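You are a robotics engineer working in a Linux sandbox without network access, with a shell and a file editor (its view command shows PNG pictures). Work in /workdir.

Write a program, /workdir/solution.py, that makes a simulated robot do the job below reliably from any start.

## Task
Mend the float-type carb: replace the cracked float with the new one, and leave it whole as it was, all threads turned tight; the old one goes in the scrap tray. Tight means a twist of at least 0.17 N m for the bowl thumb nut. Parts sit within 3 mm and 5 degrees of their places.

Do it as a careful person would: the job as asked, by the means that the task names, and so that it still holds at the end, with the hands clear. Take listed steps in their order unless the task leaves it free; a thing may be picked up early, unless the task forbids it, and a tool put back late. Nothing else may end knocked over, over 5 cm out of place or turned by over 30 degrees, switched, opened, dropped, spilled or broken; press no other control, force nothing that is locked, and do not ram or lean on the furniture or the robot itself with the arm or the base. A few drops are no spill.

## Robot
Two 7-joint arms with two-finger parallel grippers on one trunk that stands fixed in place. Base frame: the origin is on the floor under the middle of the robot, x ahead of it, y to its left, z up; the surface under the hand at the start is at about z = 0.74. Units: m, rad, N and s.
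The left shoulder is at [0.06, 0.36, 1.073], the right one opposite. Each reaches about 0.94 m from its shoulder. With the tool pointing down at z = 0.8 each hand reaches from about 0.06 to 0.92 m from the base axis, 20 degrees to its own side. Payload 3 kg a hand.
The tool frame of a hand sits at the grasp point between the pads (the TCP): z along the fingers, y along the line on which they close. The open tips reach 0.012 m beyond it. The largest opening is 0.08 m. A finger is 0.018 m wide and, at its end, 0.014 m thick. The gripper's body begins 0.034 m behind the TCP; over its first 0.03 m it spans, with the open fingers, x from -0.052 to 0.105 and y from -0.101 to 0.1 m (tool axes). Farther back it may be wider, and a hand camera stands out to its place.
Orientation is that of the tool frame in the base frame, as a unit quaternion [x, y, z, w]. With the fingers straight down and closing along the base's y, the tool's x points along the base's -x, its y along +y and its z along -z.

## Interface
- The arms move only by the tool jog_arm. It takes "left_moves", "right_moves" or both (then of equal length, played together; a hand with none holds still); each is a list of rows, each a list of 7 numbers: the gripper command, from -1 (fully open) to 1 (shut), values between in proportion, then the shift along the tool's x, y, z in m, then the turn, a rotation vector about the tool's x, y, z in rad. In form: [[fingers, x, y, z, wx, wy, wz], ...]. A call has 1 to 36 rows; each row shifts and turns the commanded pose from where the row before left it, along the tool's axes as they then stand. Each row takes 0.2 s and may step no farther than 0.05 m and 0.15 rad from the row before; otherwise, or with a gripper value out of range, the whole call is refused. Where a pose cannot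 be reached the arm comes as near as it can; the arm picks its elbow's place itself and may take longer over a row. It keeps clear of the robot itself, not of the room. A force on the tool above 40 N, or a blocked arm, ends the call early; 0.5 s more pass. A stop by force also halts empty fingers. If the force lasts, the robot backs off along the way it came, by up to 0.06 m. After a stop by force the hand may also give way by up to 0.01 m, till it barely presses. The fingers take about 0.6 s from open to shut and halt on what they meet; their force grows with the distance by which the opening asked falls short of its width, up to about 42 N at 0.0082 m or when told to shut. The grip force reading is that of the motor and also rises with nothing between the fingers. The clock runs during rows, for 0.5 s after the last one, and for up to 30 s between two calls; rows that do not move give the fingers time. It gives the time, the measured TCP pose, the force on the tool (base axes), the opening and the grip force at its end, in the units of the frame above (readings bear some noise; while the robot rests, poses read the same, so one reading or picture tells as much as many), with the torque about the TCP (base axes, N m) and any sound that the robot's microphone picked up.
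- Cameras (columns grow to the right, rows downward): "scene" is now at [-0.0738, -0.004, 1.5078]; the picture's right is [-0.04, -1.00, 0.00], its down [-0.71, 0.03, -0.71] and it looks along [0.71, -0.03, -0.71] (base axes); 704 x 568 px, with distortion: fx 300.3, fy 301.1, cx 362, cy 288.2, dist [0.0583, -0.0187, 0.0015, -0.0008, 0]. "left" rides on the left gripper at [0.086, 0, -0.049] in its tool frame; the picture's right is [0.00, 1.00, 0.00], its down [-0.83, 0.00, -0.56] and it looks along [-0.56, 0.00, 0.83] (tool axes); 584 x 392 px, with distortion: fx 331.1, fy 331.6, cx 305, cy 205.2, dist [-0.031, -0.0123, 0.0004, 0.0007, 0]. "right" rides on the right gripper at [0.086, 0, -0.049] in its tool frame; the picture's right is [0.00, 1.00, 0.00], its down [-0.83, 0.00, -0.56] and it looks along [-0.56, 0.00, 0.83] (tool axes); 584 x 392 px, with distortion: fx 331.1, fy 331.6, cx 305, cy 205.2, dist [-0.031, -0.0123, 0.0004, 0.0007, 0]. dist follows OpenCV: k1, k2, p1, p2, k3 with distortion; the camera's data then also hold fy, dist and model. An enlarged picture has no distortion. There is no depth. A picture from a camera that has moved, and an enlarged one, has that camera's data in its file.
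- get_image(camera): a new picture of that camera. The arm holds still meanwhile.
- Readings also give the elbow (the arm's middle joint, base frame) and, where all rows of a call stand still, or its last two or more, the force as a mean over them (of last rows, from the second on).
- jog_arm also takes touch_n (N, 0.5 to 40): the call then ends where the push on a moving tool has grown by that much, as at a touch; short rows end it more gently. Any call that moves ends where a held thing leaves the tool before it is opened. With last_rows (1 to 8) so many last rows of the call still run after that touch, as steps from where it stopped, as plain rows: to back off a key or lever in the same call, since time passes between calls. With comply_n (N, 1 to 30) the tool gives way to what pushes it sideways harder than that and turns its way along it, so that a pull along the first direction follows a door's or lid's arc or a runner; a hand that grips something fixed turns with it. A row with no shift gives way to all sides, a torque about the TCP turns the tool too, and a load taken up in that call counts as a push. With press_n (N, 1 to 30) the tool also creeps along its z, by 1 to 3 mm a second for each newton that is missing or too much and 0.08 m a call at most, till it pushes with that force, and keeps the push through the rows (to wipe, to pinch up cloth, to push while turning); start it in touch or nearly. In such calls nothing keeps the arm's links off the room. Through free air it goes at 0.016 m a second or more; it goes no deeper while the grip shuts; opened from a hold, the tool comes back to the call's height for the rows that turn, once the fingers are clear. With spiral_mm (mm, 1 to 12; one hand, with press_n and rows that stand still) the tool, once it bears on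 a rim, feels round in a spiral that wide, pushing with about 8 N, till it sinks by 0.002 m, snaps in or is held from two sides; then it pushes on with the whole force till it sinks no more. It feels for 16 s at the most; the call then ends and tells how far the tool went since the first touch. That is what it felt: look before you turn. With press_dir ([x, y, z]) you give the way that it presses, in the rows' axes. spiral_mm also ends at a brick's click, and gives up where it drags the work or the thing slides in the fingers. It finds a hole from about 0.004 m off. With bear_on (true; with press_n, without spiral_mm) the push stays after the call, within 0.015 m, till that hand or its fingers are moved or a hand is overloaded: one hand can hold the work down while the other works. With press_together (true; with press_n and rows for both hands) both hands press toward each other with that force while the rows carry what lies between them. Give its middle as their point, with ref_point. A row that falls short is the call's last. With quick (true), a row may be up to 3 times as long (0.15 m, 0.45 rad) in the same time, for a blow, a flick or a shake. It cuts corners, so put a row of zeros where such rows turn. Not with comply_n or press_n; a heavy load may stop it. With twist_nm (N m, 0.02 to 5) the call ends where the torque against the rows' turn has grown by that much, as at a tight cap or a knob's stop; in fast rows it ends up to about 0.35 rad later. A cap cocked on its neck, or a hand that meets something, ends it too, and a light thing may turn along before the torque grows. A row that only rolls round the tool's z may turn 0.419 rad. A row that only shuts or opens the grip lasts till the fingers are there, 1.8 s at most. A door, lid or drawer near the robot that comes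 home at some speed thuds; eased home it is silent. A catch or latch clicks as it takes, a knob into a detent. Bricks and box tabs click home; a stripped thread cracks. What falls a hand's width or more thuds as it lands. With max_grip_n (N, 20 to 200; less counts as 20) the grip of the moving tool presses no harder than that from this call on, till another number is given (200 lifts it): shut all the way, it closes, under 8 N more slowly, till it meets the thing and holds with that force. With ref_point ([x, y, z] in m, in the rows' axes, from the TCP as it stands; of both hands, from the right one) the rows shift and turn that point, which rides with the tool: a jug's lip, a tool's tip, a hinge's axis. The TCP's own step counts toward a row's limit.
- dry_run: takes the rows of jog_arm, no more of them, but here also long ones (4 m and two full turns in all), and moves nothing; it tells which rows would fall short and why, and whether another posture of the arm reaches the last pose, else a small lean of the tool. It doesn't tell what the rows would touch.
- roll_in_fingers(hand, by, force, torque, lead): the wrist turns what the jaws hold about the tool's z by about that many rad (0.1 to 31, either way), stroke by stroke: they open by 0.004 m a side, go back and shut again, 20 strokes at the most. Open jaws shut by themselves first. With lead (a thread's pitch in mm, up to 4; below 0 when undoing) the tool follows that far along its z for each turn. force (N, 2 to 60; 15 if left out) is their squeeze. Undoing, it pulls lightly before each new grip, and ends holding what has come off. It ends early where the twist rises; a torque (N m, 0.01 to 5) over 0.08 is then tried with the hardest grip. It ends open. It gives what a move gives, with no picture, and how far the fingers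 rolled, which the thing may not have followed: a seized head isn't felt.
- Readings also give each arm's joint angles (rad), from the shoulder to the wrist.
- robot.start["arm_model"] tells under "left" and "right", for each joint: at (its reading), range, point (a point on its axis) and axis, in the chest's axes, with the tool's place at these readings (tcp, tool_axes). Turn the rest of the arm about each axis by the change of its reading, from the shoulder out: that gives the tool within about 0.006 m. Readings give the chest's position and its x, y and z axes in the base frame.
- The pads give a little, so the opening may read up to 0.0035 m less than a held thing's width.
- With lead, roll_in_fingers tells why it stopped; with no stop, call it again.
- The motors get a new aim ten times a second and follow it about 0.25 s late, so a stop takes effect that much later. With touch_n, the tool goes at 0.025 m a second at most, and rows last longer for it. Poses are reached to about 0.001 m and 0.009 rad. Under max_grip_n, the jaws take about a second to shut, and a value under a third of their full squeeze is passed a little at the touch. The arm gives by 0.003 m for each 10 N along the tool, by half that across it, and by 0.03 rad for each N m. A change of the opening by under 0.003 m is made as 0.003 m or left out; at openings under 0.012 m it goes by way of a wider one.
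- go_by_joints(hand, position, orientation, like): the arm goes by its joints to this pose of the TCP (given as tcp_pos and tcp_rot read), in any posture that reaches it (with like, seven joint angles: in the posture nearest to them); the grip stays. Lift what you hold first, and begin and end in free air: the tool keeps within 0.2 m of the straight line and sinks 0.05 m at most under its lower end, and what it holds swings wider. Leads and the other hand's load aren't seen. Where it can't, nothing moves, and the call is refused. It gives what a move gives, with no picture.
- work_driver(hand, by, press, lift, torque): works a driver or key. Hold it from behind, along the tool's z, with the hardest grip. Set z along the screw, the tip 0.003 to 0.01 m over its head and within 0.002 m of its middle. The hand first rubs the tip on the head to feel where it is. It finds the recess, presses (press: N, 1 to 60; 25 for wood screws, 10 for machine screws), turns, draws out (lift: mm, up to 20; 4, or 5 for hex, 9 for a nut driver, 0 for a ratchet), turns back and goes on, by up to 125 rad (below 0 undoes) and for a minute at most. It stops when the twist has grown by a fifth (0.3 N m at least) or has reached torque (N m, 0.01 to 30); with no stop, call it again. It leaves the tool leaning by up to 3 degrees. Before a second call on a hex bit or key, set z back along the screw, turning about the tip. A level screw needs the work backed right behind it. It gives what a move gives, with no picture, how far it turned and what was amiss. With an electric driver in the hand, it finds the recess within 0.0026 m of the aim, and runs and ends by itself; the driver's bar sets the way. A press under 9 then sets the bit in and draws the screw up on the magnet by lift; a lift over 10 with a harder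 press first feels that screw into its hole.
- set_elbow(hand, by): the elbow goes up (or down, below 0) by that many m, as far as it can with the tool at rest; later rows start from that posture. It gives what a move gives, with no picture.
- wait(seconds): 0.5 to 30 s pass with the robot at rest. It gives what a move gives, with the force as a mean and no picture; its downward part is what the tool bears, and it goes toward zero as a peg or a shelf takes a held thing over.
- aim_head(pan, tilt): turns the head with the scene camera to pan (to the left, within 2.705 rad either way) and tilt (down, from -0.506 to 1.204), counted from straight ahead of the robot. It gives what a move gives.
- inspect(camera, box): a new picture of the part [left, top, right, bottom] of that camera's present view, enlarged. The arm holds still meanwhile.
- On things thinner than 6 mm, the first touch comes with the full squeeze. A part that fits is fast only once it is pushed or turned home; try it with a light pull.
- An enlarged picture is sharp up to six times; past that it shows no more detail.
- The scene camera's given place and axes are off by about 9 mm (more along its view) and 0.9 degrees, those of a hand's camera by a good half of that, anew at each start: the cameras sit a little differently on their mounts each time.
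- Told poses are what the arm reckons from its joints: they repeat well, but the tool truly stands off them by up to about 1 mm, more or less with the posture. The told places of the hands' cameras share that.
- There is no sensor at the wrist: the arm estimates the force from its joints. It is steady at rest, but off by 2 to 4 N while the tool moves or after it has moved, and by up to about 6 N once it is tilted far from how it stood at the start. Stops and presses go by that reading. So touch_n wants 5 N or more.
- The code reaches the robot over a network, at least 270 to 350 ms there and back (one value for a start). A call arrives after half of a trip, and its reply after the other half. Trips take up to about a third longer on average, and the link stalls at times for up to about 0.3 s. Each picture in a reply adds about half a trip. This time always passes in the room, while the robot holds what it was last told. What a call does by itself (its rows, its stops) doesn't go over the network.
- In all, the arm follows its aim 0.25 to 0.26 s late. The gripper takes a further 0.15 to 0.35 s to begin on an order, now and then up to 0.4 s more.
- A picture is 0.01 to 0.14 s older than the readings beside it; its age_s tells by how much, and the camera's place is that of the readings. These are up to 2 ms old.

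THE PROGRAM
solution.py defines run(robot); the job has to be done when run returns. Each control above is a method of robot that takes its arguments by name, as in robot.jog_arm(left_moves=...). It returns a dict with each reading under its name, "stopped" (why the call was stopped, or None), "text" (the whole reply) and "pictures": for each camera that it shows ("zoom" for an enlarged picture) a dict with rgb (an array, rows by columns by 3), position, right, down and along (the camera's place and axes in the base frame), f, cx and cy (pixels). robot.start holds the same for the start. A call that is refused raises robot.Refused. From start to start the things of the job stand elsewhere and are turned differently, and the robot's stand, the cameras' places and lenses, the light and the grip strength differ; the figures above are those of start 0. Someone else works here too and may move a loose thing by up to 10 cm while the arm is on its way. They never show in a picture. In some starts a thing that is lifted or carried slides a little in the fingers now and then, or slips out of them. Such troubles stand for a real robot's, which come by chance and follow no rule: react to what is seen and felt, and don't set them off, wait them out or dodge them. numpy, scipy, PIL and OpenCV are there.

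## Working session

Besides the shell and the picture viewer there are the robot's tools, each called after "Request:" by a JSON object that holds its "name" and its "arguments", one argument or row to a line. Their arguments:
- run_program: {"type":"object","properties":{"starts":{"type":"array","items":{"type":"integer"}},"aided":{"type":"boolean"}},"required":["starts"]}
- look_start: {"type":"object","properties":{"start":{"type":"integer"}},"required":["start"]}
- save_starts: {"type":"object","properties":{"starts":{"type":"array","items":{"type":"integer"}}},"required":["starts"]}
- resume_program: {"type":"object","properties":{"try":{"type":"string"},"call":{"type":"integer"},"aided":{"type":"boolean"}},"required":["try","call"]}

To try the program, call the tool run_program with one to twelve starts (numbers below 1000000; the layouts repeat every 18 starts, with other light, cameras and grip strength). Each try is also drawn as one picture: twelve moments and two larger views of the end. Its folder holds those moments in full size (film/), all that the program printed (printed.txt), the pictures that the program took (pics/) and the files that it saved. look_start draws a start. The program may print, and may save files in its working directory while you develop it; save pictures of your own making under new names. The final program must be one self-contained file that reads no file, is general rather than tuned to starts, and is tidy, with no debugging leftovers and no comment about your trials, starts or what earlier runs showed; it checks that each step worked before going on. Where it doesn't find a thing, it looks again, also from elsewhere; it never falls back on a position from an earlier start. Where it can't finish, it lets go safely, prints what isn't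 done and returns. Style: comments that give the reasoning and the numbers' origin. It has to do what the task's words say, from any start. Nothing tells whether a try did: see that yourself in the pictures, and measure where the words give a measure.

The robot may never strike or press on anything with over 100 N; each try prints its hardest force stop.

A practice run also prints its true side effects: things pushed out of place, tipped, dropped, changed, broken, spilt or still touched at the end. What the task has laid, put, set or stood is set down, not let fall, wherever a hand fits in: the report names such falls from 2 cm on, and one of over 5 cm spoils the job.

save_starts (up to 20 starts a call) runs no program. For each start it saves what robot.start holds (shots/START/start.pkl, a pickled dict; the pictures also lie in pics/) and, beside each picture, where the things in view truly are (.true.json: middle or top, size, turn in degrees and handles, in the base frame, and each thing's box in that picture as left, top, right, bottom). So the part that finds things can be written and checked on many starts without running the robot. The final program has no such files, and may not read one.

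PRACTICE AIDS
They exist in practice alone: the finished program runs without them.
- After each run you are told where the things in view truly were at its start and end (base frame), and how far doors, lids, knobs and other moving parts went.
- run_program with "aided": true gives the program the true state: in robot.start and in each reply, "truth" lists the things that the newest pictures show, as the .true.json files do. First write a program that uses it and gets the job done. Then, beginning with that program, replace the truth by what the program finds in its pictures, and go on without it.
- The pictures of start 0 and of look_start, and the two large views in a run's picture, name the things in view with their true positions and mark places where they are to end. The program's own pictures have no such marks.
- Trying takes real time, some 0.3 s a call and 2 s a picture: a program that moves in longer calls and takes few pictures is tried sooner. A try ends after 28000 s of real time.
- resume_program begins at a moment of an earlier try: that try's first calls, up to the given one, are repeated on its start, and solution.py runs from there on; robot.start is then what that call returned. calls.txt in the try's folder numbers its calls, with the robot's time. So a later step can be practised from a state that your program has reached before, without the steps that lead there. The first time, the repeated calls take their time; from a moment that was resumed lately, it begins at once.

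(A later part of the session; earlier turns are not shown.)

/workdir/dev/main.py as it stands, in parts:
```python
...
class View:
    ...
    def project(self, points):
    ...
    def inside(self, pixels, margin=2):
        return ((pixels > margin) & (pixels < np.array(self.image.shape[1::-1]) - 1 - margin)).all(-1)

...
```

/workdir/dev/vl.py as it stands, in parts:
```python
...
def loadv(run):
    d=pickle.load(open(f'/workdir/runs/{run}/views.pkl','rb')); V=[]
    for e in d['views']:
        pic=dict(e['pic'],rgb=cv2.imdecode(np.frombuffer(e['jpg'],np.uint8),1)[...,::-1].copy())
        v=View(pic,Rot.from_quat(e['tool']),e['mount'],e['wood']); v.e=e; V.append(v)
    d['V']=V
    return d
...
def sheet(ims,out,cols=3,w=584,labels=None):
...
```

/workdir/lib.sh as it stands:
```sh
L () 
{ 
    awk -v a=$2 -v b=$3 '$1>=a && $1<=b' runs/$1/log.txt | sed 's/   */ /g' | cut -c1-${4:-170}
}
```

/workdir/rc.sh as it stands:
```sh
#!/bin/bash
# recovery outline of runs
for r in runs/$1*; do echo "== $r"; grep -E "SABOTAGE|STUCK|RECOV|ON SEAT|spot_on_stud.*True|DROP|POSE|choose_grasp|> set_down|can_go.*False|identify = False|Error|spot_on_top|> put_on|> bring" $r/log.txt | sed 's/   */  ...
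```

Request:
{"name": "run_program", "arguments": {
  "starts": [1,2,9,10],
  "aided": true
}}

```text
start 1: the program ran to its end; ended at 2251 s after 1438 calls; force stops 0; side effects: cb nut on the floor; picture: runs/028_start1/film.png
truly, at the start (base frame, m): new float middle [0.672, -0.096, 0.749], turned 111.0 degrees; float bowl middle [0.67, 0.0, 0.817], turned -90.0 degrees; fiber washer middle [0.67, 0.0, 0.838], turned -90.0 degrees; bowl thumb nut middle [0.67, 0.0, 0.847], turned -90.0 degrees; scrap tray top [0.564, -0.109, 0.744], turned -80.0 degrees; scrap tray middle [0.564, -0.109, 0.754], turned -80.0 degrees; head nut middle [0.59, 0.33, 0.748], turned -90.0 degrees; washer peg middle [0.681, 0.177, 0.754], turned -116.0 degrees; push rod middle [0.773, 0.271, 0.801], turned -90.0 degrees; head nut middle [0.59, 0.38, 0.748], turned -90.0 degrees; rocker arm middle [0.685, 0.295, 0.746], turned -90.0 degrees; push rod middle [0.774, 0.321, 0.801], turned -90.0 degrees; rocker arm middle [0.685, 0.35, 0.746], turned -90.0 degrees; head nut middle [0.59, 0.43, 0.748], turned -90.0 degrees; rocker nut middle [0.65, 0.415, 0.749], turned -90.0 degrees
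truly, at the end (base frame, m): new float middle [0.673, -0.097, 0.749], turned 112.0 degrees; float bowl middle [0.67, 0.001, 0.817], turned -90.0 degrees; fiber washer middle [0.671, -0.068, 0.746], turned 118.0 degrees; scrap tray top [0.564, -0.109, 0.744], turned -80.0 degrees; scrap tray middle [0.564, -0.109, 0.754], turned -80.0 degrees; washer peg middle [0.681, 0.177, 0.754], turned -116.0 degrees; carburetor leaflet middle [0.923, -0.101, 0.873], turned -89.0 degrees; push rod middle [0.773, 0.271, 0.801], turned -90.0 degrees; rocker arm middle [0.685, 0.295, 0.746], turned -90.0 degrees; push rod stand middle [0.775, 0.295, 0.758], turned -90.0 degrees; push rod middle [0.774, 0.321, 0.801], turned -90.0 degrees; head nut middle [0.59, 0.33, 0.748], turned -90.0 degrees; head nut middle [0.59, 0.48, 0.748], turned -90.0 degrees; head nut middle [0.59, 0.43, 0.748], turned -90.0 degrees; head nut middle [0.59, 0.38, 0.748], turned -90.0 degrees; rocker arm middle [0.685, 0.35, 0.746], turned -90.0 degrees
STUCK the fibre washer could not be brought to the carb
STUCK the thumb nut was not found
t 2250.6 calls 1438

start 2: the program ran to its end; ended at 950 s after 594 calls; force stops 0; side effects: none; picture: runs/028_start2/film.png
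truly, at the start (base frame, m): new float middle [0.626, -0.032, 0.749], turned 176.0 degrees; float bowl middle [0.72, 0.0, 0.817], turned -90.0 degrees; fiber washer middle [0.72, 0.0, 0.838], turned -90.0 degrees; bowl thumb nut middle [0.72, 0.0, 0.847], turned -90.0 degrees; scrap tray top [0.718, -0.181, 0.744], turned -84.0 degrees; push rod middle [0.823, 0.271, 0.801], turned -90.0 degrees; head nut middle [0.64, 0.33, 0.748], turned -90.0 degrees; push rod middle [0.824, 0.321, 0.801], turned -90.0 degrees; rocker arm middle [0.735, 0.295, 0.746], turned -90.0 degrees; washer peg middle [0.789, 0.117, 0.754], turned -74.0 degrees; head nut middle [0.64, 0.38, 0.748], turned -90.0 degrees; rocker arm middle [0.735, 0.35, 0.746], turned -90.0 degrees; push rod stand middle [0.825, 0.295, 0.758], turned -90.0 degrees; rocker nut middle [0.7, 0.415, 0.749], turned -90.0 degrees; head nut middle [0.64, 0.43, 0.748], turned -90.0 degrees; blue valve spring middle [0.76, 0.415, 0.752], turned -90.0 degrees
truly, at the end (base frame, m): new float middle [0.626, -0.032, 0.749], turned 176.0 degrees; float bowl middle [0.731, -0.001, 0.827], turned -91.0 degrees; fiber washer middle [0.699, 0.035, 0.748], turned 25.0 degrees; bowl thumb nut middle [0.728, -0.004, 0.858], turned 109.0 degrees; cracked float middle [0.72, -0.001, 0.811], turned -90.0 degrees; scrap tray top [0.718, -0.181, 0.744], turned -84.0 degrees; washer peg middle [0.789, 0.117, 0.754], turned -74.0 degrees; scrap tray middle [0.718, -0.181, 0.754], turned -84.0 degrees; carburetor leaflet middle [0.953, -0.03, 0.873], turned -92.0 degrees; push rod middle [0.823, 0.271, 0.801], turned -90.0 degrees; rocker arm middle [0.735, 0.295, 0.746], turned -90.0 degrees; push rod stand middle [0.825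, 0.295, 0.758], turned -90.0 degrees; push rod middle [0.824, 0.321, 0.801], turned -90.0 degrees; head nut middle [0.64, 0.33, 0.748], turned -90.0 degrees; head nut middle [0.64, 0.48, 0.748], turned -90.0 degrees; head nut middle [0.64, 0.43, 0.748], turned -90.0 degrees
STUCK the fibre washer could not be brought to the carb
STUCK the thumb nut was not found
t 949.4 calls 594

start 9: the program ran to its end; ended at 973 s after 600 calls; force stops 0; side effects: cb nut on the floor; picture: runs/028_start9/film.png
truly, at the start (base frame, m): new float middle [0.665, 0.086, 0.749], turned -70.0 degrees; float bowl middle [0.77, 0.0, 0.817], turned -90.0 degrees; fiber washer middle [0.77, 0.0, 0.838], turned -90.0 degrees; bowl thumb nut middle [0.77, 0.0, 0.847], turned -90.0 degrees; scrap tray top [0.699, -0.177, 0.744], turned -119.0 degrees; head nut middle [0.69, 0.33, 0.748], turned -90.0 degrees; head nut middle [0.69, 0.38, 0.748], turned -90.0 degrees; head nut middle [0.69, 0.43, 0.748], turned -90.0 degrees; rocker nut middle [0.75, 0.415, 0.749], turned -90.0 degrees; scrap tray middle [0.699, -0.177, 0.754], turned -119.0 degrees; push rod middle [0.874, 0.32, 0.801], turned -90.0 degrees; rocker arm middle [0.785, 0.295, 0.746], turned -90.0 degrees; push rod middle [0.873, 0.271, 0.801], turned -90.0 degrees; rocker arm middle [0.785, 0.35, 0.746], turned -90.0 degrees; washer peg middle [0.754, 0.186, 0.754], turned -127.0 degrees; head nut middle [0.69, 0.48, 0.748], turned -90.0 degrees
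truly, at the end (base frame, m): new float middle [0.665, 0.086, 0.749], turned -70.0 degrees; float bowl middle [0.77, 0.001, 0.817], turned -90.0 degrees; fiber washer middle [0.88, -0.004, 0.742], turned -141.0 degrees; bowl thumb nut middle [0.255, -0.413, 0.007], turned -117.0 degrees; scrap tray top [0.699, -0.183, 0.744], turned -122.0 degrees; washer peg middle [0.754, 0.186, 0.754], turned -127.0 degrees; scrap tray middle [0.699, -0.183, 0.754], turned -122.0 degrees; carburetor leaflet middle [0.997, -0.141, 0.873], turned -88.0 degrees; push rod middle [0.873, 0.271, 0.801], turned -90.0 degrees; rocker arm middle [0.785, 0.295, 0.746], turned -90.0 degrees; push rod stand middle [0.875, 0.295, 0.758], turned -90.0 degrees; push rod middle [0.874, 0.32, 0.801], turned -90.0 degrees; head nut middle [0.69, 0.33, 0.748], turned -90.0 degrees; rocker arm middle [0.785, 0.35, 0.746], turned -90.0 degrees; head nut middle [0.69, 0.48, 0.748], turned -90.0 degrees; head nut middle [0.69, 0.43, 0.748], turned -90.0 degrees
STUCK the fibre washer is out of reach
STUCK the thumb nut was not found
t 973.3 calls 600

start 10: the program ran to its end; ended at 1430 s after 932 calls; force stops 1, the hardest at 40 N; side effects: cb nut is still touched; picture: runs/028_start10/film.png
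truly, at the start (base frame, m): new float middle [0.549, 0.151, 0.749], turned 35.0 degrees; float bowl middle [0.67, 0.05, 0.817], turned -90.0 degrees; fiber washer middle [0.67, 0.05, 0.838], turned -90.0 degrees; bowl thumb nut middle [0.67, 0.05, 0.847], turned -90.0 degrees; scrap tray top [0.604, -0.067, 0.744], turned -104.0 degrees; head nut middle [0.59, 0.38, 0.748], turned -90.0 degrees; head nut middle [0.59, 0.43, 0.748], turned -90.0 degrees; rocker arm middle [0.685, 0.345, 0.746], turned -90.0 degrees; push rod middle [0.773, 0.321, 0.801], turned -90.0 degrees; push rod middle [0.774, 0.371, 0.801], turned -90.0 degrees; head nut middle [0.59, 0.48, 0.748], turned -90.0 degrees; rocker arm middle [0.685, 0.4, 0.746], turned -90.0 degrees; rocker nut middle [0.65, 0.465, 0.749], turned -90.0 degrees; washer peg middle [0.656, 0.148, 0.754], turned -58.0 degrees; blue valve spring middle [0.71, 0.465, 0.752], turned -90.0 degrees; head nut middle [0.59, 0.53, 0.748], turned -90.0 degrees
truly, at the end (base frame, m): new float middle [0.533, 0.165, 0.749], turned 57.0 degrees; float bowl middle [0.67, 0.049, 0.817], turned -84.0 degrees; fiber washer middle [0.485, 0.098, 0.742], turned -23.0 degrees; bowl thumb nut middle [0.103, -0.047, 0.152], turned -174.0 degrees; scrap tray top [0.603, -0.069, 0.744], turned -104.0 degrees; scrap tray middle [0.603, -0.069, 0.754], turned -104.0 degrees; washer peg middle [0.656, 0.148, 0.754], turned -58.0 degrees; carburetor leaflet middle [0.891, -0.058, 0.873], turned -87.0 degrees; push rod middle [0.773, 0.321, 0.801], turned -90.0 degrees; head nut middle [0.59, 0.48, 0.748], turned -90.0 degrees; head nut middle [0.59, 0.43, 0.748], turned -90.0 degrees; rocker arm middle [0.685, 0.345, 0.746], turned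 -90.0 degrees; head nut middle [0.59, 0.53, 0.748], turned -90.0 degrees; head nut middle [0.59, 0.38, 0.748], turned -90.0 degrees; push rod stand middle [0.775, 0.345, 0.758], turned -90.0 degrees; push rod middle [0.774, 0.371, 0.801], turned -90.0 degrees
STUCK the thumb nut was not found
t 1430.0 calls 932
```

```bash
cd /workdir; sed -i 's/SABOTAGE|DROP|POSE/SABOTAGE|STUCK|RECOV|ON SEAT|spot_on_stud.*True|DROP|POSE/' rc.sh; ./rc.sh 028 'SAB|DROP|POSE|STUCK|SEAT|Error|on_stud|choose' 150 | sed 's/ \[[-0-9. ]*\] -> / /; s/choose_grasp/cg/; s/fibre //; s/thumb //; s/yaw[-0-9.]* //'
```

```text
== runs/028_start1
35 POSE new float [ 0.6726 -0.0958 0.7501] [0. 0. 1.] TRUE [0.672, -0.096] z[0.74, 0.759] tilt0
112 < cg washer True = (right,-0.1745,0) TRUE [0.476, -0.031] z[0.74, 0.744] tilt0
123 SABOTAGE washer [-0.0197 -0.0115 0.16 ] 0.0
229 POSE washer [ 0.6507 -0.0117 0.8362] [0. 0. 1.] TRUE [0.65, -0.012] z[0.834, 0.838] tilt0
233 < cg washer True = (right,-0.5236,0) TRUE [0.65, -0.012] z[0.834, 0.838] tilt0
307 POSE washer [ 0.6061 -0.0655 0.7697] [-0.88 -0.16 0.44] TRUE [0.65, -0.012] z[0.834, 0.838] tilt0
308 < cg washer True = (right,3.141,0.7) TRUE [0.65, -0.012] z[0.834, 0.838] tilt0
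360 POSE washer [ 0.6015 -0.0691 0.7559] [-0.9 -0.16 0.4 ] TRUE [0.65, -0.012] z[0.834, 0.838] tilt0
361 < cg washer True = (right,0.1748,-0.5) TRUE [0.65, -0.012] z[0.834, 0.838] tilt0
417 POSE washer [ 0.6109 -0.062 0.7832] [-0.88 -0.16 0.45] TRUE [0.65, -0.012] z[0.834, 0.838] tilt0
418 < cg washer True = (right,0.1745,-0.35) TRUE [0.65, -0.012] z[0.834, 0.838] tilt0
470 POSE washer [ 0.603 -0.0657 0.7609] [-0.9 -0.16 0.41] TRUE [0.65, -0.012] z[0.834, 0.838] tilt0
471 < cg washer True = (left,-0.000885,-0.5) TRUE [0.65, -0.012] z[0.834, 0.838] tilt0
523 POSE washer [ 0.6022 -0.0691 0.7587] [-0.9 -0.16 0.4 ] TRUE [0.65, -0.012] z[0.834, 0.838] tilt0
524 < cg washer True = (right,0.1735,-0.35) TRUE [0.65, -0.012] z[0.834, 0.838] tilt0
616 POSE washer [ 0.6507 -0.0116 0.8362] [0. 0. 1.] TRUE [0.65, -0.012] z[0.834, 0.838] tilt0
616 < cg washer True = (right,1.571,0) TRUE [0.65, -0.012] z[0.834, 0.838] tilt0
692 POSE washer [ 0.5996 -0.0677 0.7504] [-0.9 -0.16 0.4 ] TRUE [0.65, -0.012] z[0.834, 0.838] tilt0
694 < cg washer True = (left,-0.0003603,-0.5) TRUE [0.65, -0.012] z[0.834, 0.838] tilt0
788 POSE washer [ 0.6507 -0.0115 0.8367] [0. 0. 1.] TRUE [0.65, -0.012] z[0.834, 0.838] tilt0
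788 < cg washer True = (right,0.5236,0) TRUE [0.65, -0.012] z[0.834, 0.838] tilt0
804 SABOTAGE washer [-0.0504 0.0084 0.16 ] 0.0
811 POSE washer [0.6099 0.002 0.7426] [0. 0. 1.] TRUE [0.61, 0.002] z[0.74, 0.744] tilt0
812 < cg washer True = (right,0,-0.5) TRUE [0.61, 0.002] z[0.74, 0.744] tilt0
833 < cg washer True = (right,0,0) TRUE [0.468, -0.032] z[0.74, 0.744] tilt0
847 SABOTAGE washer [-0.0211 -0.0341 0.16 ] 0.0
854 POSE washer [ 0.6717 -0.0685 0.7457] [-0.04 -0.32 0.95] TRUE [0.671, -0.068] z[0.738, 0.753] tilt157
855 < cg washer True = (right,1.607,-0.35) TRUE [0.671, -0.068] z[0.738, 0.753] tilt157
865 POSE washer [ 0.6717 -0.0685 0.7455] [-0.04 -0.3 0.95] TRUE [0.671, -0.068] z[0.738, 0.753] tilt157
866 < cg washer True = (right,1.611,-0.5) TRUE [0.671, -0.068] z[0.738, 0.753] tilt157
876 POSE washer [ 0.6715 -0.0685 0.7456] [-0.04 -0.31 0.95] TRUE [0.671, -0.068] z[0.738, 0.753] tilt157
877 < cg washer True = (right,1.606,-0.35) TRUE [0.671, -0.068] z[0.738, 0.753] tilt157
887 POSE washer [ 0.6716 -0.0684 0.7456] [-0.05 -0.31 0.95] TRUE [0.671, -0.068] z[0.738, 0.753] tilt157
888 < cg washer True = (right,1.596,-0.5) TRUE [0.671, -0.068] z[0.738, 0.753] tilt157
898 POSE washer [ 0.6715 -0.0685 0.7457] [-0.1 -0.31 0.95] TRUE [0.671, -0.068] z[0.738, 0.753] tilt157
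899 < cg washer True = (right,1.605,-0.35) TRUE [0.671, -0.068] z[0.738, 0.753] tilt157
909 POSE washer [ 0.6717 -0.0686 0.7457] [-0.09 -0.31 0.95] TRUE [0.671, -0.068] z[0.738, 0.753] tilt157
910 < cg washer True = (right,1.279,-0.35) TRUE [0.671, -0.068] z[0.738, 0.753] tilt157
920 POSE washer [ 0.6714 -0.0684 0.7455] [ 0.01 -0.31 0.95] TRUE [0.671, -0.068] z[0.738, 0.753] tilt157
921 < cg washer True = (right,1.613,-0.5) TRUE [0.671, -0.068] z[0.738, 0.753] tilt157
931 POSE washer [ 0.6716 -0.0684 0.7456] [-0.05 -0.31 0.95] TRUE [0.671, -0.068] z[0.738, 0.753] tilt157
932 < cg washer True = (right,1.948,-0.35) TRUE [0.671, -0.068] z[0.738, 0.753] tilt157
942 POSE washer [ 0.6719 -0.0683 0.7456] [-0.04 -0.31 0.95] TRUE [0.671, -0.068] z[0.738, 0.753] tilt157
943 < cg washer True = (right,1.609,-0.35) TRUE [0.671, -0.068] z[0.738, 0.753] tilt157
953 POSE washer [ 0.6713 -0.0684 0.7456] [ 0.01 -0.31 0.95] TRUE [0.671, -0.068] z[0.738, 0.753] tilt157
954 < cg washer True = (right,1.609,-0.5) TRUE [0.671, -0.068] z[0.738, 0.753] tilt157
964 POSE washer [ 0.6716 -0.0687 0.7458] [-0.1 -0.32 0.94] TRUE [0.671, -0.068] z[0.738, 0.753] tilt157
965 < cg washer True = (right,1.278,-0.5) TRUE [0.671, -0.068] z[0.738, 0.753] tilt157
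975 POSE washer [ 0.6714 -0.0684 0.7456] [-0.04 -0.31 0.95] TRUE [0.671, -0.068] z[0.738, 0.753] tilt157
976 < cg washer True = (right,1.958,-0.35) TRUE [0.671, -0.068] z[0.738, 0.753] tilt157
986 POSE washer [ 0.6714 -0.0686 0.7455] [-0.05 -0.3 0.95] TRUE [0.671, -0.068] z[0.738, 0.753] tilt157
987 < cg washer True = (right,1.59,-0.35) TRUE [0.671, -0.068] z[0.738, 0.753] tilt157
997 POSE washer [ 0.6717 -0.0685 0.7458] [-0.1 -0.32 0.94] TRUE [0.671, -0.068] z[0.738, 0.753] tilt157
998 < cg washer True = (right,1.268,-0.35) TRUE [0.671, -0.068] z[0.738, 0.753] tilt157
1008 POSE washer [ 0.6718 -0.0685 0.7455] [ 0.01 -0.3 0.95] TRUE [0.671, -0.068] z[0.738, 0.753] tilt157
1010 < cg washer True = (right,1.957,-0.5) TRUE [0.671, -0.068] z[0.738, 0.753] tilt157
1020 POSE washer [ 0.6716 -0.0684 0.7455] [ 0.01 -0.31 0.95] TRUE [0.671, -0.068] z[0.738, 0.753] tilt157
1022 < cg washer True = (right,1.605,-0.5) TRUE [0.671, -0.068] z[0.738, 0.753] tilt157
1032 POSE washer [ 0.671 -0.0687 0.7456] [ 0.01 -0.31 0.95] TRUE [0.671, -0.068] z[0.738, 0.753] tilt157
1034 < cg washer True = (right,1.952,-0.35) TRUE [0.671, -0.068] z[0.738, 0.753] tilt157
1044 POSE washer [ 0.6714 -0.0684 0.7455] [-0.05 -0.31 0.95] TRUE [0.671, -0.068] z[0.738, 0.753] tilt157
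1046 < cg washer True = (right,0.7175,-0.35) TRUE [0.671, -0.068] z[0.738, 0.753] tilt157
1058 POSE washer [ 0.6714 -0.0677 0.7456] [-0.05 -0.32 0.95] TRUE [0.671, -0.068] z[0.738, 0.753] tilt156
1060 < cg washer True = (right,1.933,-0.5) TRUE [0.671, -0.068] z[0.738, 0.753] tilt156
1070 POSE washer [ 0.6718 -0.0678 0.7456] [-0.05 -0.31 0.95] TRUE [0.671, -0.068] z[0.738, 0.753] tilt156
1072 < cg washer True = (right,1.25,-0.5) TRUE [0.671, -0.068] z[0.738, 0.753] tilt156
1076 STUCK the washer could not be brought to the carb
1080 < cg nut True = (right,0,0) TRUE [0.533, 0.057] z[0.74, 0.754] tilt0
1090 SABOTAGE nut [-0.017 0.0365 0.16 ] 0.0
1097 POSE nut [0.8023 0.0975 0.7456] [ 0.04 0.01 -1. ] TRUE [0.802, 0.097] z[0.74, 0.754] tilt180
1109 < cg nut True = (left,-0.5065,0) TRUE [0.802, 0.097] z[0.74, 0.754] tilt180
1160 POSE nut [0.4755 0.0959 0.7455] [ 0.03 0. -1. ] TRUE [0.475, 0.095] z[0.74, 0.754] tilt180
1165 < cg nut True = (left,0.06818,-0.5) TRUE [0.475, 0.095] z[0.74, 0.754] tilt180
1187 POSE nut [0.4798 0.1126 0.7527] [-1. 0.01 -0. ] TRUE [0.481, 0.112] z[0.737, 0.767] tilt90
1188 < cg nut True = (left,-0.01048,-0.5) TRUE [0.481, 0.112] z[0.737, 0.767] tilt90
1209 POSE nut [0.4778 0.1125 0.7501] [0. 0. 1.] TRUE [0.477, 0.111] z[0.74, 0.754] tilt0
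1209 < cg nut True = (right,0,0) TRUE [0.477, 0.111] z[0.74, 0.754] tilt0
1221 SABOTAGE nut [-0.0129 0.0561 0.16 ] 0.0
1228 POSE nut [0.6576 0.0555 0.7561] [0. 0. 1.] TRUE [0.657, 0.055] z[0.746, 0.76] tilt0
1243 < cg nut True = (right,-0.8727,-0.35) TRUE [0.657, 0.055] z[0.746, 0.76] tilt0
1256 < cg nut True = (right,1.92,0.7) TRUE [0.657, 0.055] z[0.746, 0.76] tilt0
1274 < cg nut True = (right,0,0) TRUE [0.493, 0.056] z[0.74, 0.754] tilt0
1284 SABOTAGE nut [-0.0294 -0.0225 0.16 ] 0.0
1327 POSE nut [0.7042 0.1939 0.7535] [0.42 0.85 0.33] TRUE [1.183, -0.23] z[-0.005, 0.029] tilt90
1332 < cg nut True = (left,0.9371,0) TRUE [1.183, -0.23] z[-0.005, 0.029] tilt90
1437 STUCK the nut was not found
== runs/028_start10
35 POSE new float [0.5499 0.1521 0.7508] [0. 0. 1.] TRUE [0.549, 0.151] z[0.74, 0.759] tilt0
112 < cg washer True = (right,0,0) TRUE [0.484, 0.097] z[0.74, 0.744] tilt0
123 SABOTAGE washer [-0.0103 0.0143 0.16 ] 0.0
163 POSE washer [ 0.5639 -0.0387 0.7599] [ 0.9 -0.22 0.38] TRUE [0.659, 0.064] z[0.834, 0.838] tilt0
164 < cg washer True = (right,2.905,-0.35) TRUE [0.659, 0.064] z[0.834, 0.838] tilt0
197 POSE washer [ 0.5629 -0.0446 0.7591] [ 0.9 -0.21 0.38] TRUE [0.659, 0.064] z[0.834, 0.838] tilt0
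202 < cg washer True = (right,2.907,-0.35) TRUE [0.659, 0.064] z[0.834, 0.838] tilt0
281 POSE washer [0.6599 0.0648 0.8369] [0. 0. 1.] TRUE [0.659, 0.064] z[0.834, 0.838] tilt0
286 < cg washer True = (right,2.967,0.7) TRUE [0.659, 0.064] z[0.834, 0.838] tilt0
310 < cg washer True = (right,0,0) TRUE [0.484, 0.099] z[0.74, 0.744] tilt0
322 SABOTAGE washer [-0.0111 -0.0124 0.16 ] 0.0
337 POSE washer [ 0.5891 -0.0201 0.7553] [-0.23 -0.95 0.22] TRUE [0.659, 0.038] z[0.834, 0.838] tilt0
338 < cg washer True = (right,1.333,-0.35) TRUE [0.659, 0.038] z[0.834, 0.838] tilt0
415 POSE washer [0.6601 0.0393 0.8366] [0. 0. 1.] TRUE [0.659, 0.038] z[0.834, 0.838] tilt0
415 < cg washer True = (right,1.92,0) TRUE [0.659, 0.038] z[0.834, 0.838] tilt0
427 SABOTAGE washer [-0.0476 0.0006 0.16 ] 0.0
434 POSE washer [0.6163 0.0505 0.7433] [0. 0. 1.] TRUE [0.615, 0.05] z[0.74, 0.744] tilt0
435 < cg washer True = (right,0,-0.5) TRUE [0.615, 0.05] z[0.74, 0.744] tilt0
444 < cg washer True = (right,0,-0.5) TRUE [0.615, 0.05] z[0.74, 0.744] tilt0
468 < cg washer True = (right,0,0) TRUE [0.486, 0.097] z[0.74, 0.744] tilt0
482 SABOTAGE washer [-0.0216 0.0399 0.16 ] 0.0
489 POSE washer [0.5932 0.0663 0.7433] [0. 0. 1.] TRUE [0.592, 0.065] z[0.74, 0.744] tilt180
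490 < cg washer True = (right,-0.1745,-0.35) TRUE [0.592, 0.065] z[0.74, 0.744] tilt180
514 < cg washer True = (right,0,0)
533 < cg nut True = (right,-0.3491,0) TRUE [0.532, 0.017] z[0.74, 0.754] tilt0
543 SABOTAGE nut [-0.0158 -0.0069 0.16 ] 0.0
666 POSE nut [0.6547 0.0442 0.8436] [0. 0. 1.] TRUE [0.654, 0.044] z[0.834, 0.848] tilt0
666 < cg nut True = (right,1.571,0) TRUE [0.654, 0.044] z[0.834, 0.848] tilt0
676 SABOTAGE nut [-0.0422 0.0365 0.16 ] 0.0
683 POSE nut [0.5694 0.192 0.7508] [0. 0. 1.] TRUE [0.569, 0.191] z[0.74, 0.754] tilt0
687 < cg nut True = (right,0.8727,0) TRUE [0.569, 0.191] z[0.74, 0.754] tilt0
697 SABOTAGE nut [-0.0036 -0.0025 0.16 ] 0.0
774 POSE nut [0.2569 0.095 0.7535] [ 0.04 -1. -0.03] TRUE [0.257, 0.097] z[0.738, 0.766] tilt90
779 < cg nut True = (right,1.611,-0.5) TRUE [0.257, 0.097] z[0.738, 0.766] tilt90
800 POSE nut [ 0.4929 -0.0135 0.7508] [0. 0. 1.] TRUE [0.492, -0.014] z[0.74, 0.754] tilt0
800 < cg nut True = (right,0,0) TRUE [0.492, -0.014] z[0.74, 0.754] tilt0
810 SABOTAGE nut [-0.0052 -0.0074 0.16 ] 0.0
931 STUCK the nut was not found
== runs/028_start2
35 POSE new float [ 0.6266 -0.0314 0.7502] [0. 0. 1.] TRUE [0.626, -0.032] z[0.74, 0.759] tilt0
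112 < cg washer True = (right,0,0) TRUE [0.583, 0.049] z[0.74, 0.744] tilt0
127 SABOTAGE washer [-0.0006 0.0004 0.16 ] 0.0
135 < spot_on_stud washer 0 = True TRUE [0.72, 0.0] z[0.837, 0.841] tilt0
135 ON SEAT
152 < cg washer True = (right,0,0) TRUE [0.582, 0.048] z[0.74, 0.744] tilt0
167 SABOTAGE washer [-0.0232 0.0399 0.16 ] 0.0
174 POSE washer [0.6992 0.036 0.7487] [0. 0. 1.] TRUE [0.699, 0.035] z[0.746, 0.75] tilt180
179 < cg washer True = (right,2.094,0.35) TRUE [0.699, 0.035] z[0.746, 0.75] tilt180
184 < cg washer True = (right,2.094,0.35) TRUE [0.699, 0.035] z[0.746, 0.75] tilt180
194 < cg washer True = (right,2.094,0.35) TRUE [0.699, 0.035] z[0.746, 0.75] tilt180
205 < cg washer True = (right,2.793,0.7) TRUE [0.699, 0.035] z[0.746, 0.75] tilt180
219 < cg washer True = (right,-0.8727,-0.5) TRUE [0.699, 0.035] z[0.746, 0.75] tilt180
236 < cg washer True = (right,2.094,0.35) TRUE [0.699, 0.035] z[0.746, 0.75] tilt180
250 < cg washer True = (right,2.443,0.35) TRUE [0.699, 0.035] z[0.746, 0.75] tilt180
263 < cg washer True = (right,1.745,0.35) TRUE [0.699, 0.035] z[0.746, 0.75] tilt180
282 < cg washer True = (right,2.793,0.7) TRUE [0.699, 0.035] z[0.746, 0.75] tilt180
302 < cg washer True = (right,-0.8727,-0.5) TRUE [0.699, 0.035] z[0.746, 0.75] tilt180
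324 < cg washer True = (right,3.142,0.87) TRUE [0.699, 0.035] z[0.746, 0.75] tilt180
336 POSE washer [0.6993 0.0362 0.7501] [-0.07 -0.12 0.99] TRUE [0.699, 0.035] z[0.746, 0.75] tilt180
337 < cg washer True = (left,-1.22,-0.5) TRUE [0.699, 0.035] z[0.746, 0.75] tilt180
370 POSE washer [0.6987 0.0347 0.7487] [0. 0. 1.] TRUE [0.699, 0.035] z[0.746, 0.75] tilt180
373 < cg washer True = (left,-3.316,0.87) TRUE [0.699, 0.035] z[0.746, 0.75] tilt180
383 < cg washer True = (left,-3.491,0.7) TRUE [0.699, 0.035] z[0.746, 0.75] tilt180
394 < cg washer True = (left,-3.316,0.87) TRUE [0.699, 0.035] z[0.746, 0.75] tilt180
406 < cg washer True = (left,-0.8727,-0.5) TRUE [0.699, 0.035] z[0.746, 0.75] tilt180
420 < cg washer True = (left,-3.491,0.7) TRUE [0.699, 0.035] z[0.746, 0.75] tilt180
435 < cg washer True = (left,-0.8727,-0.5) TRUE [0.699, 0.035] z[0.746, 0.75] tilt180
450 < cg washer True = (left,-3.316,0.87) TRUE [0.699, 0.035] z[0.746, 0.75] tilt180
465 < cg washer True = (left,-1.222,-0.5) TRUE [0.699, 0.035] z[0.746, 0.75] tilt180
469 STUCK the washer could not be brought to the carb
473 < cg nut True = (right,0,0) TRUE [0.566, -0.032] z[0.74, 0.754] tilt0
485 SABOTAGE nut [-0.0015 0.0002 0.16 ] 0.0
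593 STUCK the nut was not found
== runs/028_start9
37 POSE new float [0.6657 0.0866 0.7502] [0. 0. 1.] TRUE [0.665, 0.086] z[0.74, 0.759] tilt0
114 < cg washer True = (right,0,0) TRUE [0.609, 0.048] z[0.74, 0.744] tilt0
126 SABOTAGE washer [-0.0277 -0.0236 0.16 ] 0.0
154 POSE washer [ 0.8798 -0.004 0.7427] [0. 0. 1.] TRUE [0.88, -0.004] z[0.74, 0.744] tilt0
158 STUCK the washer is out of reach
161 < cg nut True = (right,-0.1745,0) TRUE [0.593, -0.032] z[0.74, 0.754] tilt0
171 SABOTAGE nut [-0.0302 0.0045 0.16 ] 0.0
197 POSE nut [0.7201 0.0086 0.7493] [ 0.36 -0.02 -0.93] TRUE [0.719, 0.009] z[0.738, 0.764] tilt159
200 < cg nut True = (right,-0.04245,-0.5) TRUE [0.719, 0.009] z[0.738, 0.764] tilt159
226 POSE nut [0.577 0.0961 0.7455] [ 0.02 0. -1. ] TRUE [0.576, 0.096] z[0.74, 0.754] tilt180
231 < cg nut True = (right,0.2215,-0.5) TRUE [0.576, 0.096] z[0.74, 0.754] tilt180
253 POSE nut [ 0.5938 -0.0376 0.7529] [ 0.02 -1. 0.02] TRUE [0.594, -0.035] z[0.74, 0.765] tilt90
254 < cg nut True = (right,1.591,-0.5) TRUE [0.594, -0.035] z[0.74, 0.765] tilt90
275 POSE nut [ 0.5927 -0.031 0.7502] [0. 0. 1.] TRUE [0.592, -0.031] z[0.74, 0.754] tilt0
275 < cg nut True = (right,-0.1745,0) TRUE [0.592, -0.031] z[0.74, 0.754] tilt0
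285 SABOTAGE nut [-0.0277 -0.0285 0.16 ] 0.0
308 POSE nut [ 0.7764 -0.0849 0.7529] [ 0.82 -0.57 -0.03] TRUE [0.773, -0.083] z[0.738, 0.767] tilt90
312 < cg nut True = (right,-0.7797,0) TRUE [0.773, -0.083] z[0.738, 0.767] tilt90
338 POSE nut [0.5896 0.083 0.7529] [-0.75 0.66 -0.03] TRUE [0.59, 0.081] z[0.735, 0.77] tilt90
339 < cg nut True = (right,-0.7245,-0.5) TRUE [0.59, 0.081] z[0.735, 0.77] tilt90
360 POSE nut [ 0.5923 -0.0316 0.7502] [0. 0. 1.] TRUE [0.592, -0.032] z[0.74, 0.754] tilt0
360 < cg nut True = (right,-0.1745,0) TRUE [0.592, -0.032] z[0.74, 0.754] tilt0
370 SABOTAGE nut [-0.0484 0.0232 0.16 ] 0.0
391 POSE nut [0.5564 0.0116 0.7454] [ 0.01 0. -1. ] TRUE [0.556, 0.011] z[0.74, 0.754] tilt180
392 < cg nut True = (right,0.05743,-0.5) TRUE [0.556, 0.011] z[0.74, 0.754] tilt180
414 POSE nut [ 0.6007 -0.0374 0.7529] [ 0.02 -1. 0.02] TRUE [0.599, -0.035] z[0.739, 0.765] tilt90
415 < cg nut True = (right,1.59,-0.5) TRUE [0.599, -0.035] z[0.739, 0.765] tilt90
436 POSE nut [ 0.5922 -0.0297 0.7502] [0. 0. 1.] TRUE [0.592, -0.03] z[0.74, 0.754] tilt0
436 < cg nut True = (right,-0.1745,0) TRUE [0.592, -0.03] z[0.74, 0.754] tilt0
446 SABOTAGE nut [-0.0344 -0.0191 0.16 ] 0.0
490 POSE nut [ 0.7528 -0.0026 0.7596] [-0.88 -0.23 -0.42] TRUE [0.255, -0.413] z[0.0, 0.014] tilt180
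491 < cg nut True = (right,3.569,0.7) TRUE [0.255, -0.413] z[0.0, 0.014] tilt180
599 STUCK the nut was not found
```

```bash
cd /workdir; . ./lib.sh; (L 028_start1 855 860 150; echo; L 028_start2 179 219 150) | grep -vE "bare_room|stereo|> spot|> find|< spot|> take|< take" | sed 's/(0.003.*) =/=/; s/TRUE.*//; s/locate \(v[0-9]*\).*= /locate \1 /; s/Tz [-0-9.]* //; s/STOP in row.*/STOP/' ; cd dev; cat > t34.py <<'E'
from vl import *
ims=[];lab=[]
for run,lo,hi,p in (('028_start1',847,866,[0.671,-0.068,0.746]),('028_start2',167,200,[0.699,0.035,0.748])):
    d=loadv(run); n=0
    for i,v in enumerate(d['V']):
        if lo<v.e['call']<=hi and 'dist' not in v.picture and n<4 and v.inside(v.project(np.array(p)),20): n+=1; ims.append(v.picture['rgb']); lab.append(i)
sheet(ims,'/workdir/pics/s.png',4,300,lab)
E
python t34.py
```

```text
855 1287.7 < can_go [ 0.6718 -0.0709 0.7562] 1.607 -0.35 = True [0.0s]
855 1287.7 < choose_grasp fibre washer True = (right,1.607,-0.35) 
856 1293.4 . r 14 [ 0.6723 -0.0718 0.9007] y1.60 ax-0.011,0.340 F [-3.0, -1.7, -0.5] w 0.0324 
857 1293.4 < locate v426 S([ 0.6717 -0.0671 0.7438] ax=
858 1299.8 . r 4 {'touch_n': 8} [ 0.6706 -0.0702 0.7769] y1.60 ax-0.011,0.340 F [-1.4, -2.2, 1.0] w 0.0324 
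859 1299.8 < locate v427 None 
860 1302.1 . r 4 [ 0.6718 -0.0707 0.9007] y1.60 ax-0.009,0.338 F [-1.7, -2.5, 0.7] w 0.0324 

179 328.1 < can_go [0.6992 0.036 0.7613] 2.094 0.35 = True [0.0s]
179 328.1 < choose_grasp fibre washer True = (right,2.094,0.35) 
180 333.8 . r 17 [0.6999 0.0344 0.9014] y2.10 ax0.165,-0.301 F [-0.3, 1.3, 0.9] w 0.0327 
181 333.8 < locate v35 None 
182 338.9 . r 17 [0.6983 0.0371 0.9007] y-0.00 ax-0.002,0.006 F [-0.4, 1.1, -0.1] w 0.0327 
184 338.9 < can_go [0.6991 0.0356 0.7613] 2.094 0.35 = True [0.0s]
184 338.9 < choose_grasp fibre washer True = (right,2.094,0.35) 
185 344.3 . r 17 [0.6989 0.0346 0.9007] y2.10 ax0.172,-0.301 F [-0.7, 1.4, 0.6] w 0.0327 
186 344.3 < locate v37 None 
187 349.2 . r 17 [0.6992 0.0353 0.9012] y-0.01 ax0.004,0.004 F [2.7, 0.4, 1.3] w 0.0327 
189 349.2 < can_go [0.6988 0.0358 0.7619] 2.094 0.7 = False [0.0s]
190 349.2 < can_go [0.6988 0.0358 0.7618] -1.047 -0.5 = False [0.0s]
191 349.2 < can_go [0.6988 0.0358 0.7615] 2.967 0.87 = False [0.0s]
192 349.2 < can_go [0.6988 0.0358 0.7615] -3.316 0.87 = False [0.0s]
193 349.2 < can_go [0.6988 0.0358 0.7615] 2.094 0.87 = False [0.0s]
194 349.2 < can_go [0.6988 0.0358 0.7613] 2.094 0.35 = True [0.0s]
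194 349.2 < choose_grasp fibre washer True = (right,2.094,0.35) 
195 357.1 . r 17 [0.6991 0.0364 0.9005] y2.10 ax0.166,-0.305 F [-0.2, 0.8, 0.0] w 0.0327 
196 357.1 < locate v39 None 
197 362.0 . r 17 [0.6992 0.0358 0.9013] y-0.01 ax0.000,0.006 F [-1.1, 0.9, 0.4] w 0.0327 
199 362.0 < can_go [0.6991 0.0355 0.7619] 2.094 0.7 = False [0.0s]
200 362.0 < can_go [0.6991 0.0355 0.7615] 2.967 0.87 = False [0.0s]
201 362.0 < can_go [0.6991 0.0355 0.7615] -3.316 0.87 = False [0.0s]
202 362.0 < can_go [0.6991 0.0355 0.7618] -1.047 -0.5 = False [0.0s]
203 362.0 < can_go [0.6991 0.0355 0.7615] 2.094 0.87 = False [0.0s]
204 362.0 < can_go [0.6991 0.0355 0.7618] -1.222 -0.5 = False [0.0s]
205 362.0 < can_go [0.6991 0.0355 0.7619] 2.793 0.7 = True [0.0s]
205 362.0 < choose_grasp fibre washer True = (right,2.793,0.7) 
206 371.6 . r 25 [0.6988 0.0359 0.901 ] y2.80 ax0.604,-0.224 F [0.2, 0.6, 0.5] w 0.0327 
207 371.6 < locate v41 S([0.699 0.0354 0.7467] ax=[ 0. -0. 1.] e=0.74 c
208 375.7 . r 4 {'touch_n': 8} [0.6994 0.0362 0.8444] y2.80 ax0.604,-0.224 F [-0.6, 1.2, 1.9] w 0.0327 STOP
209 377.1 . r 2 {'touch_n': 8} [0.6996 0.0362 0.8443] y2.80 ax0.604,-0.224 F [-0.6, 0.2, 1.4] w 0.0327 STOP
210 378.5 . r 2 [0.6992 0.0357 0.9001] y2.80 ax0.603,-0.222 F [0.6, 0.9, -0.2] w 0.0327 
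211 384.3 . r 25 [0.6992 0.0364 0.9009] y-0.00 ax0.004,0.000 F [0.5, 0.4, 0.8] w 0.0327 
213 384.3 < can_go [0.699 0.0356 0.7619] 2.094 0.7 = False [0.0s]
214 384.3 < can_go [0.699 0.0356 0.7618] -1.047 -0.5 = False [0.0s]
215 384.3 < can_go [0.699 0.0356 0.7615] 2.967 0.87 = False [0.0s]
216 384.3 < can_go [0.699 0.0356 0.7615] -3.316 0.87 = False [0.0s]
217 384.3 < can_go [0.699 0.0356 0.7615] 2.094 0.87 = False [0.0s]
218 384.3 < can_go [0.699 0.0356 0.7618] -1.222 -0.5 = False [0.0s]
219 384.3 < can_go [0.699 0.0356 0.7618] -0.8727 -0.5 = True [0.0s]
219 384.3 < choose_grasp fibre washer True = (right,-0.8727,-0.5) 
```

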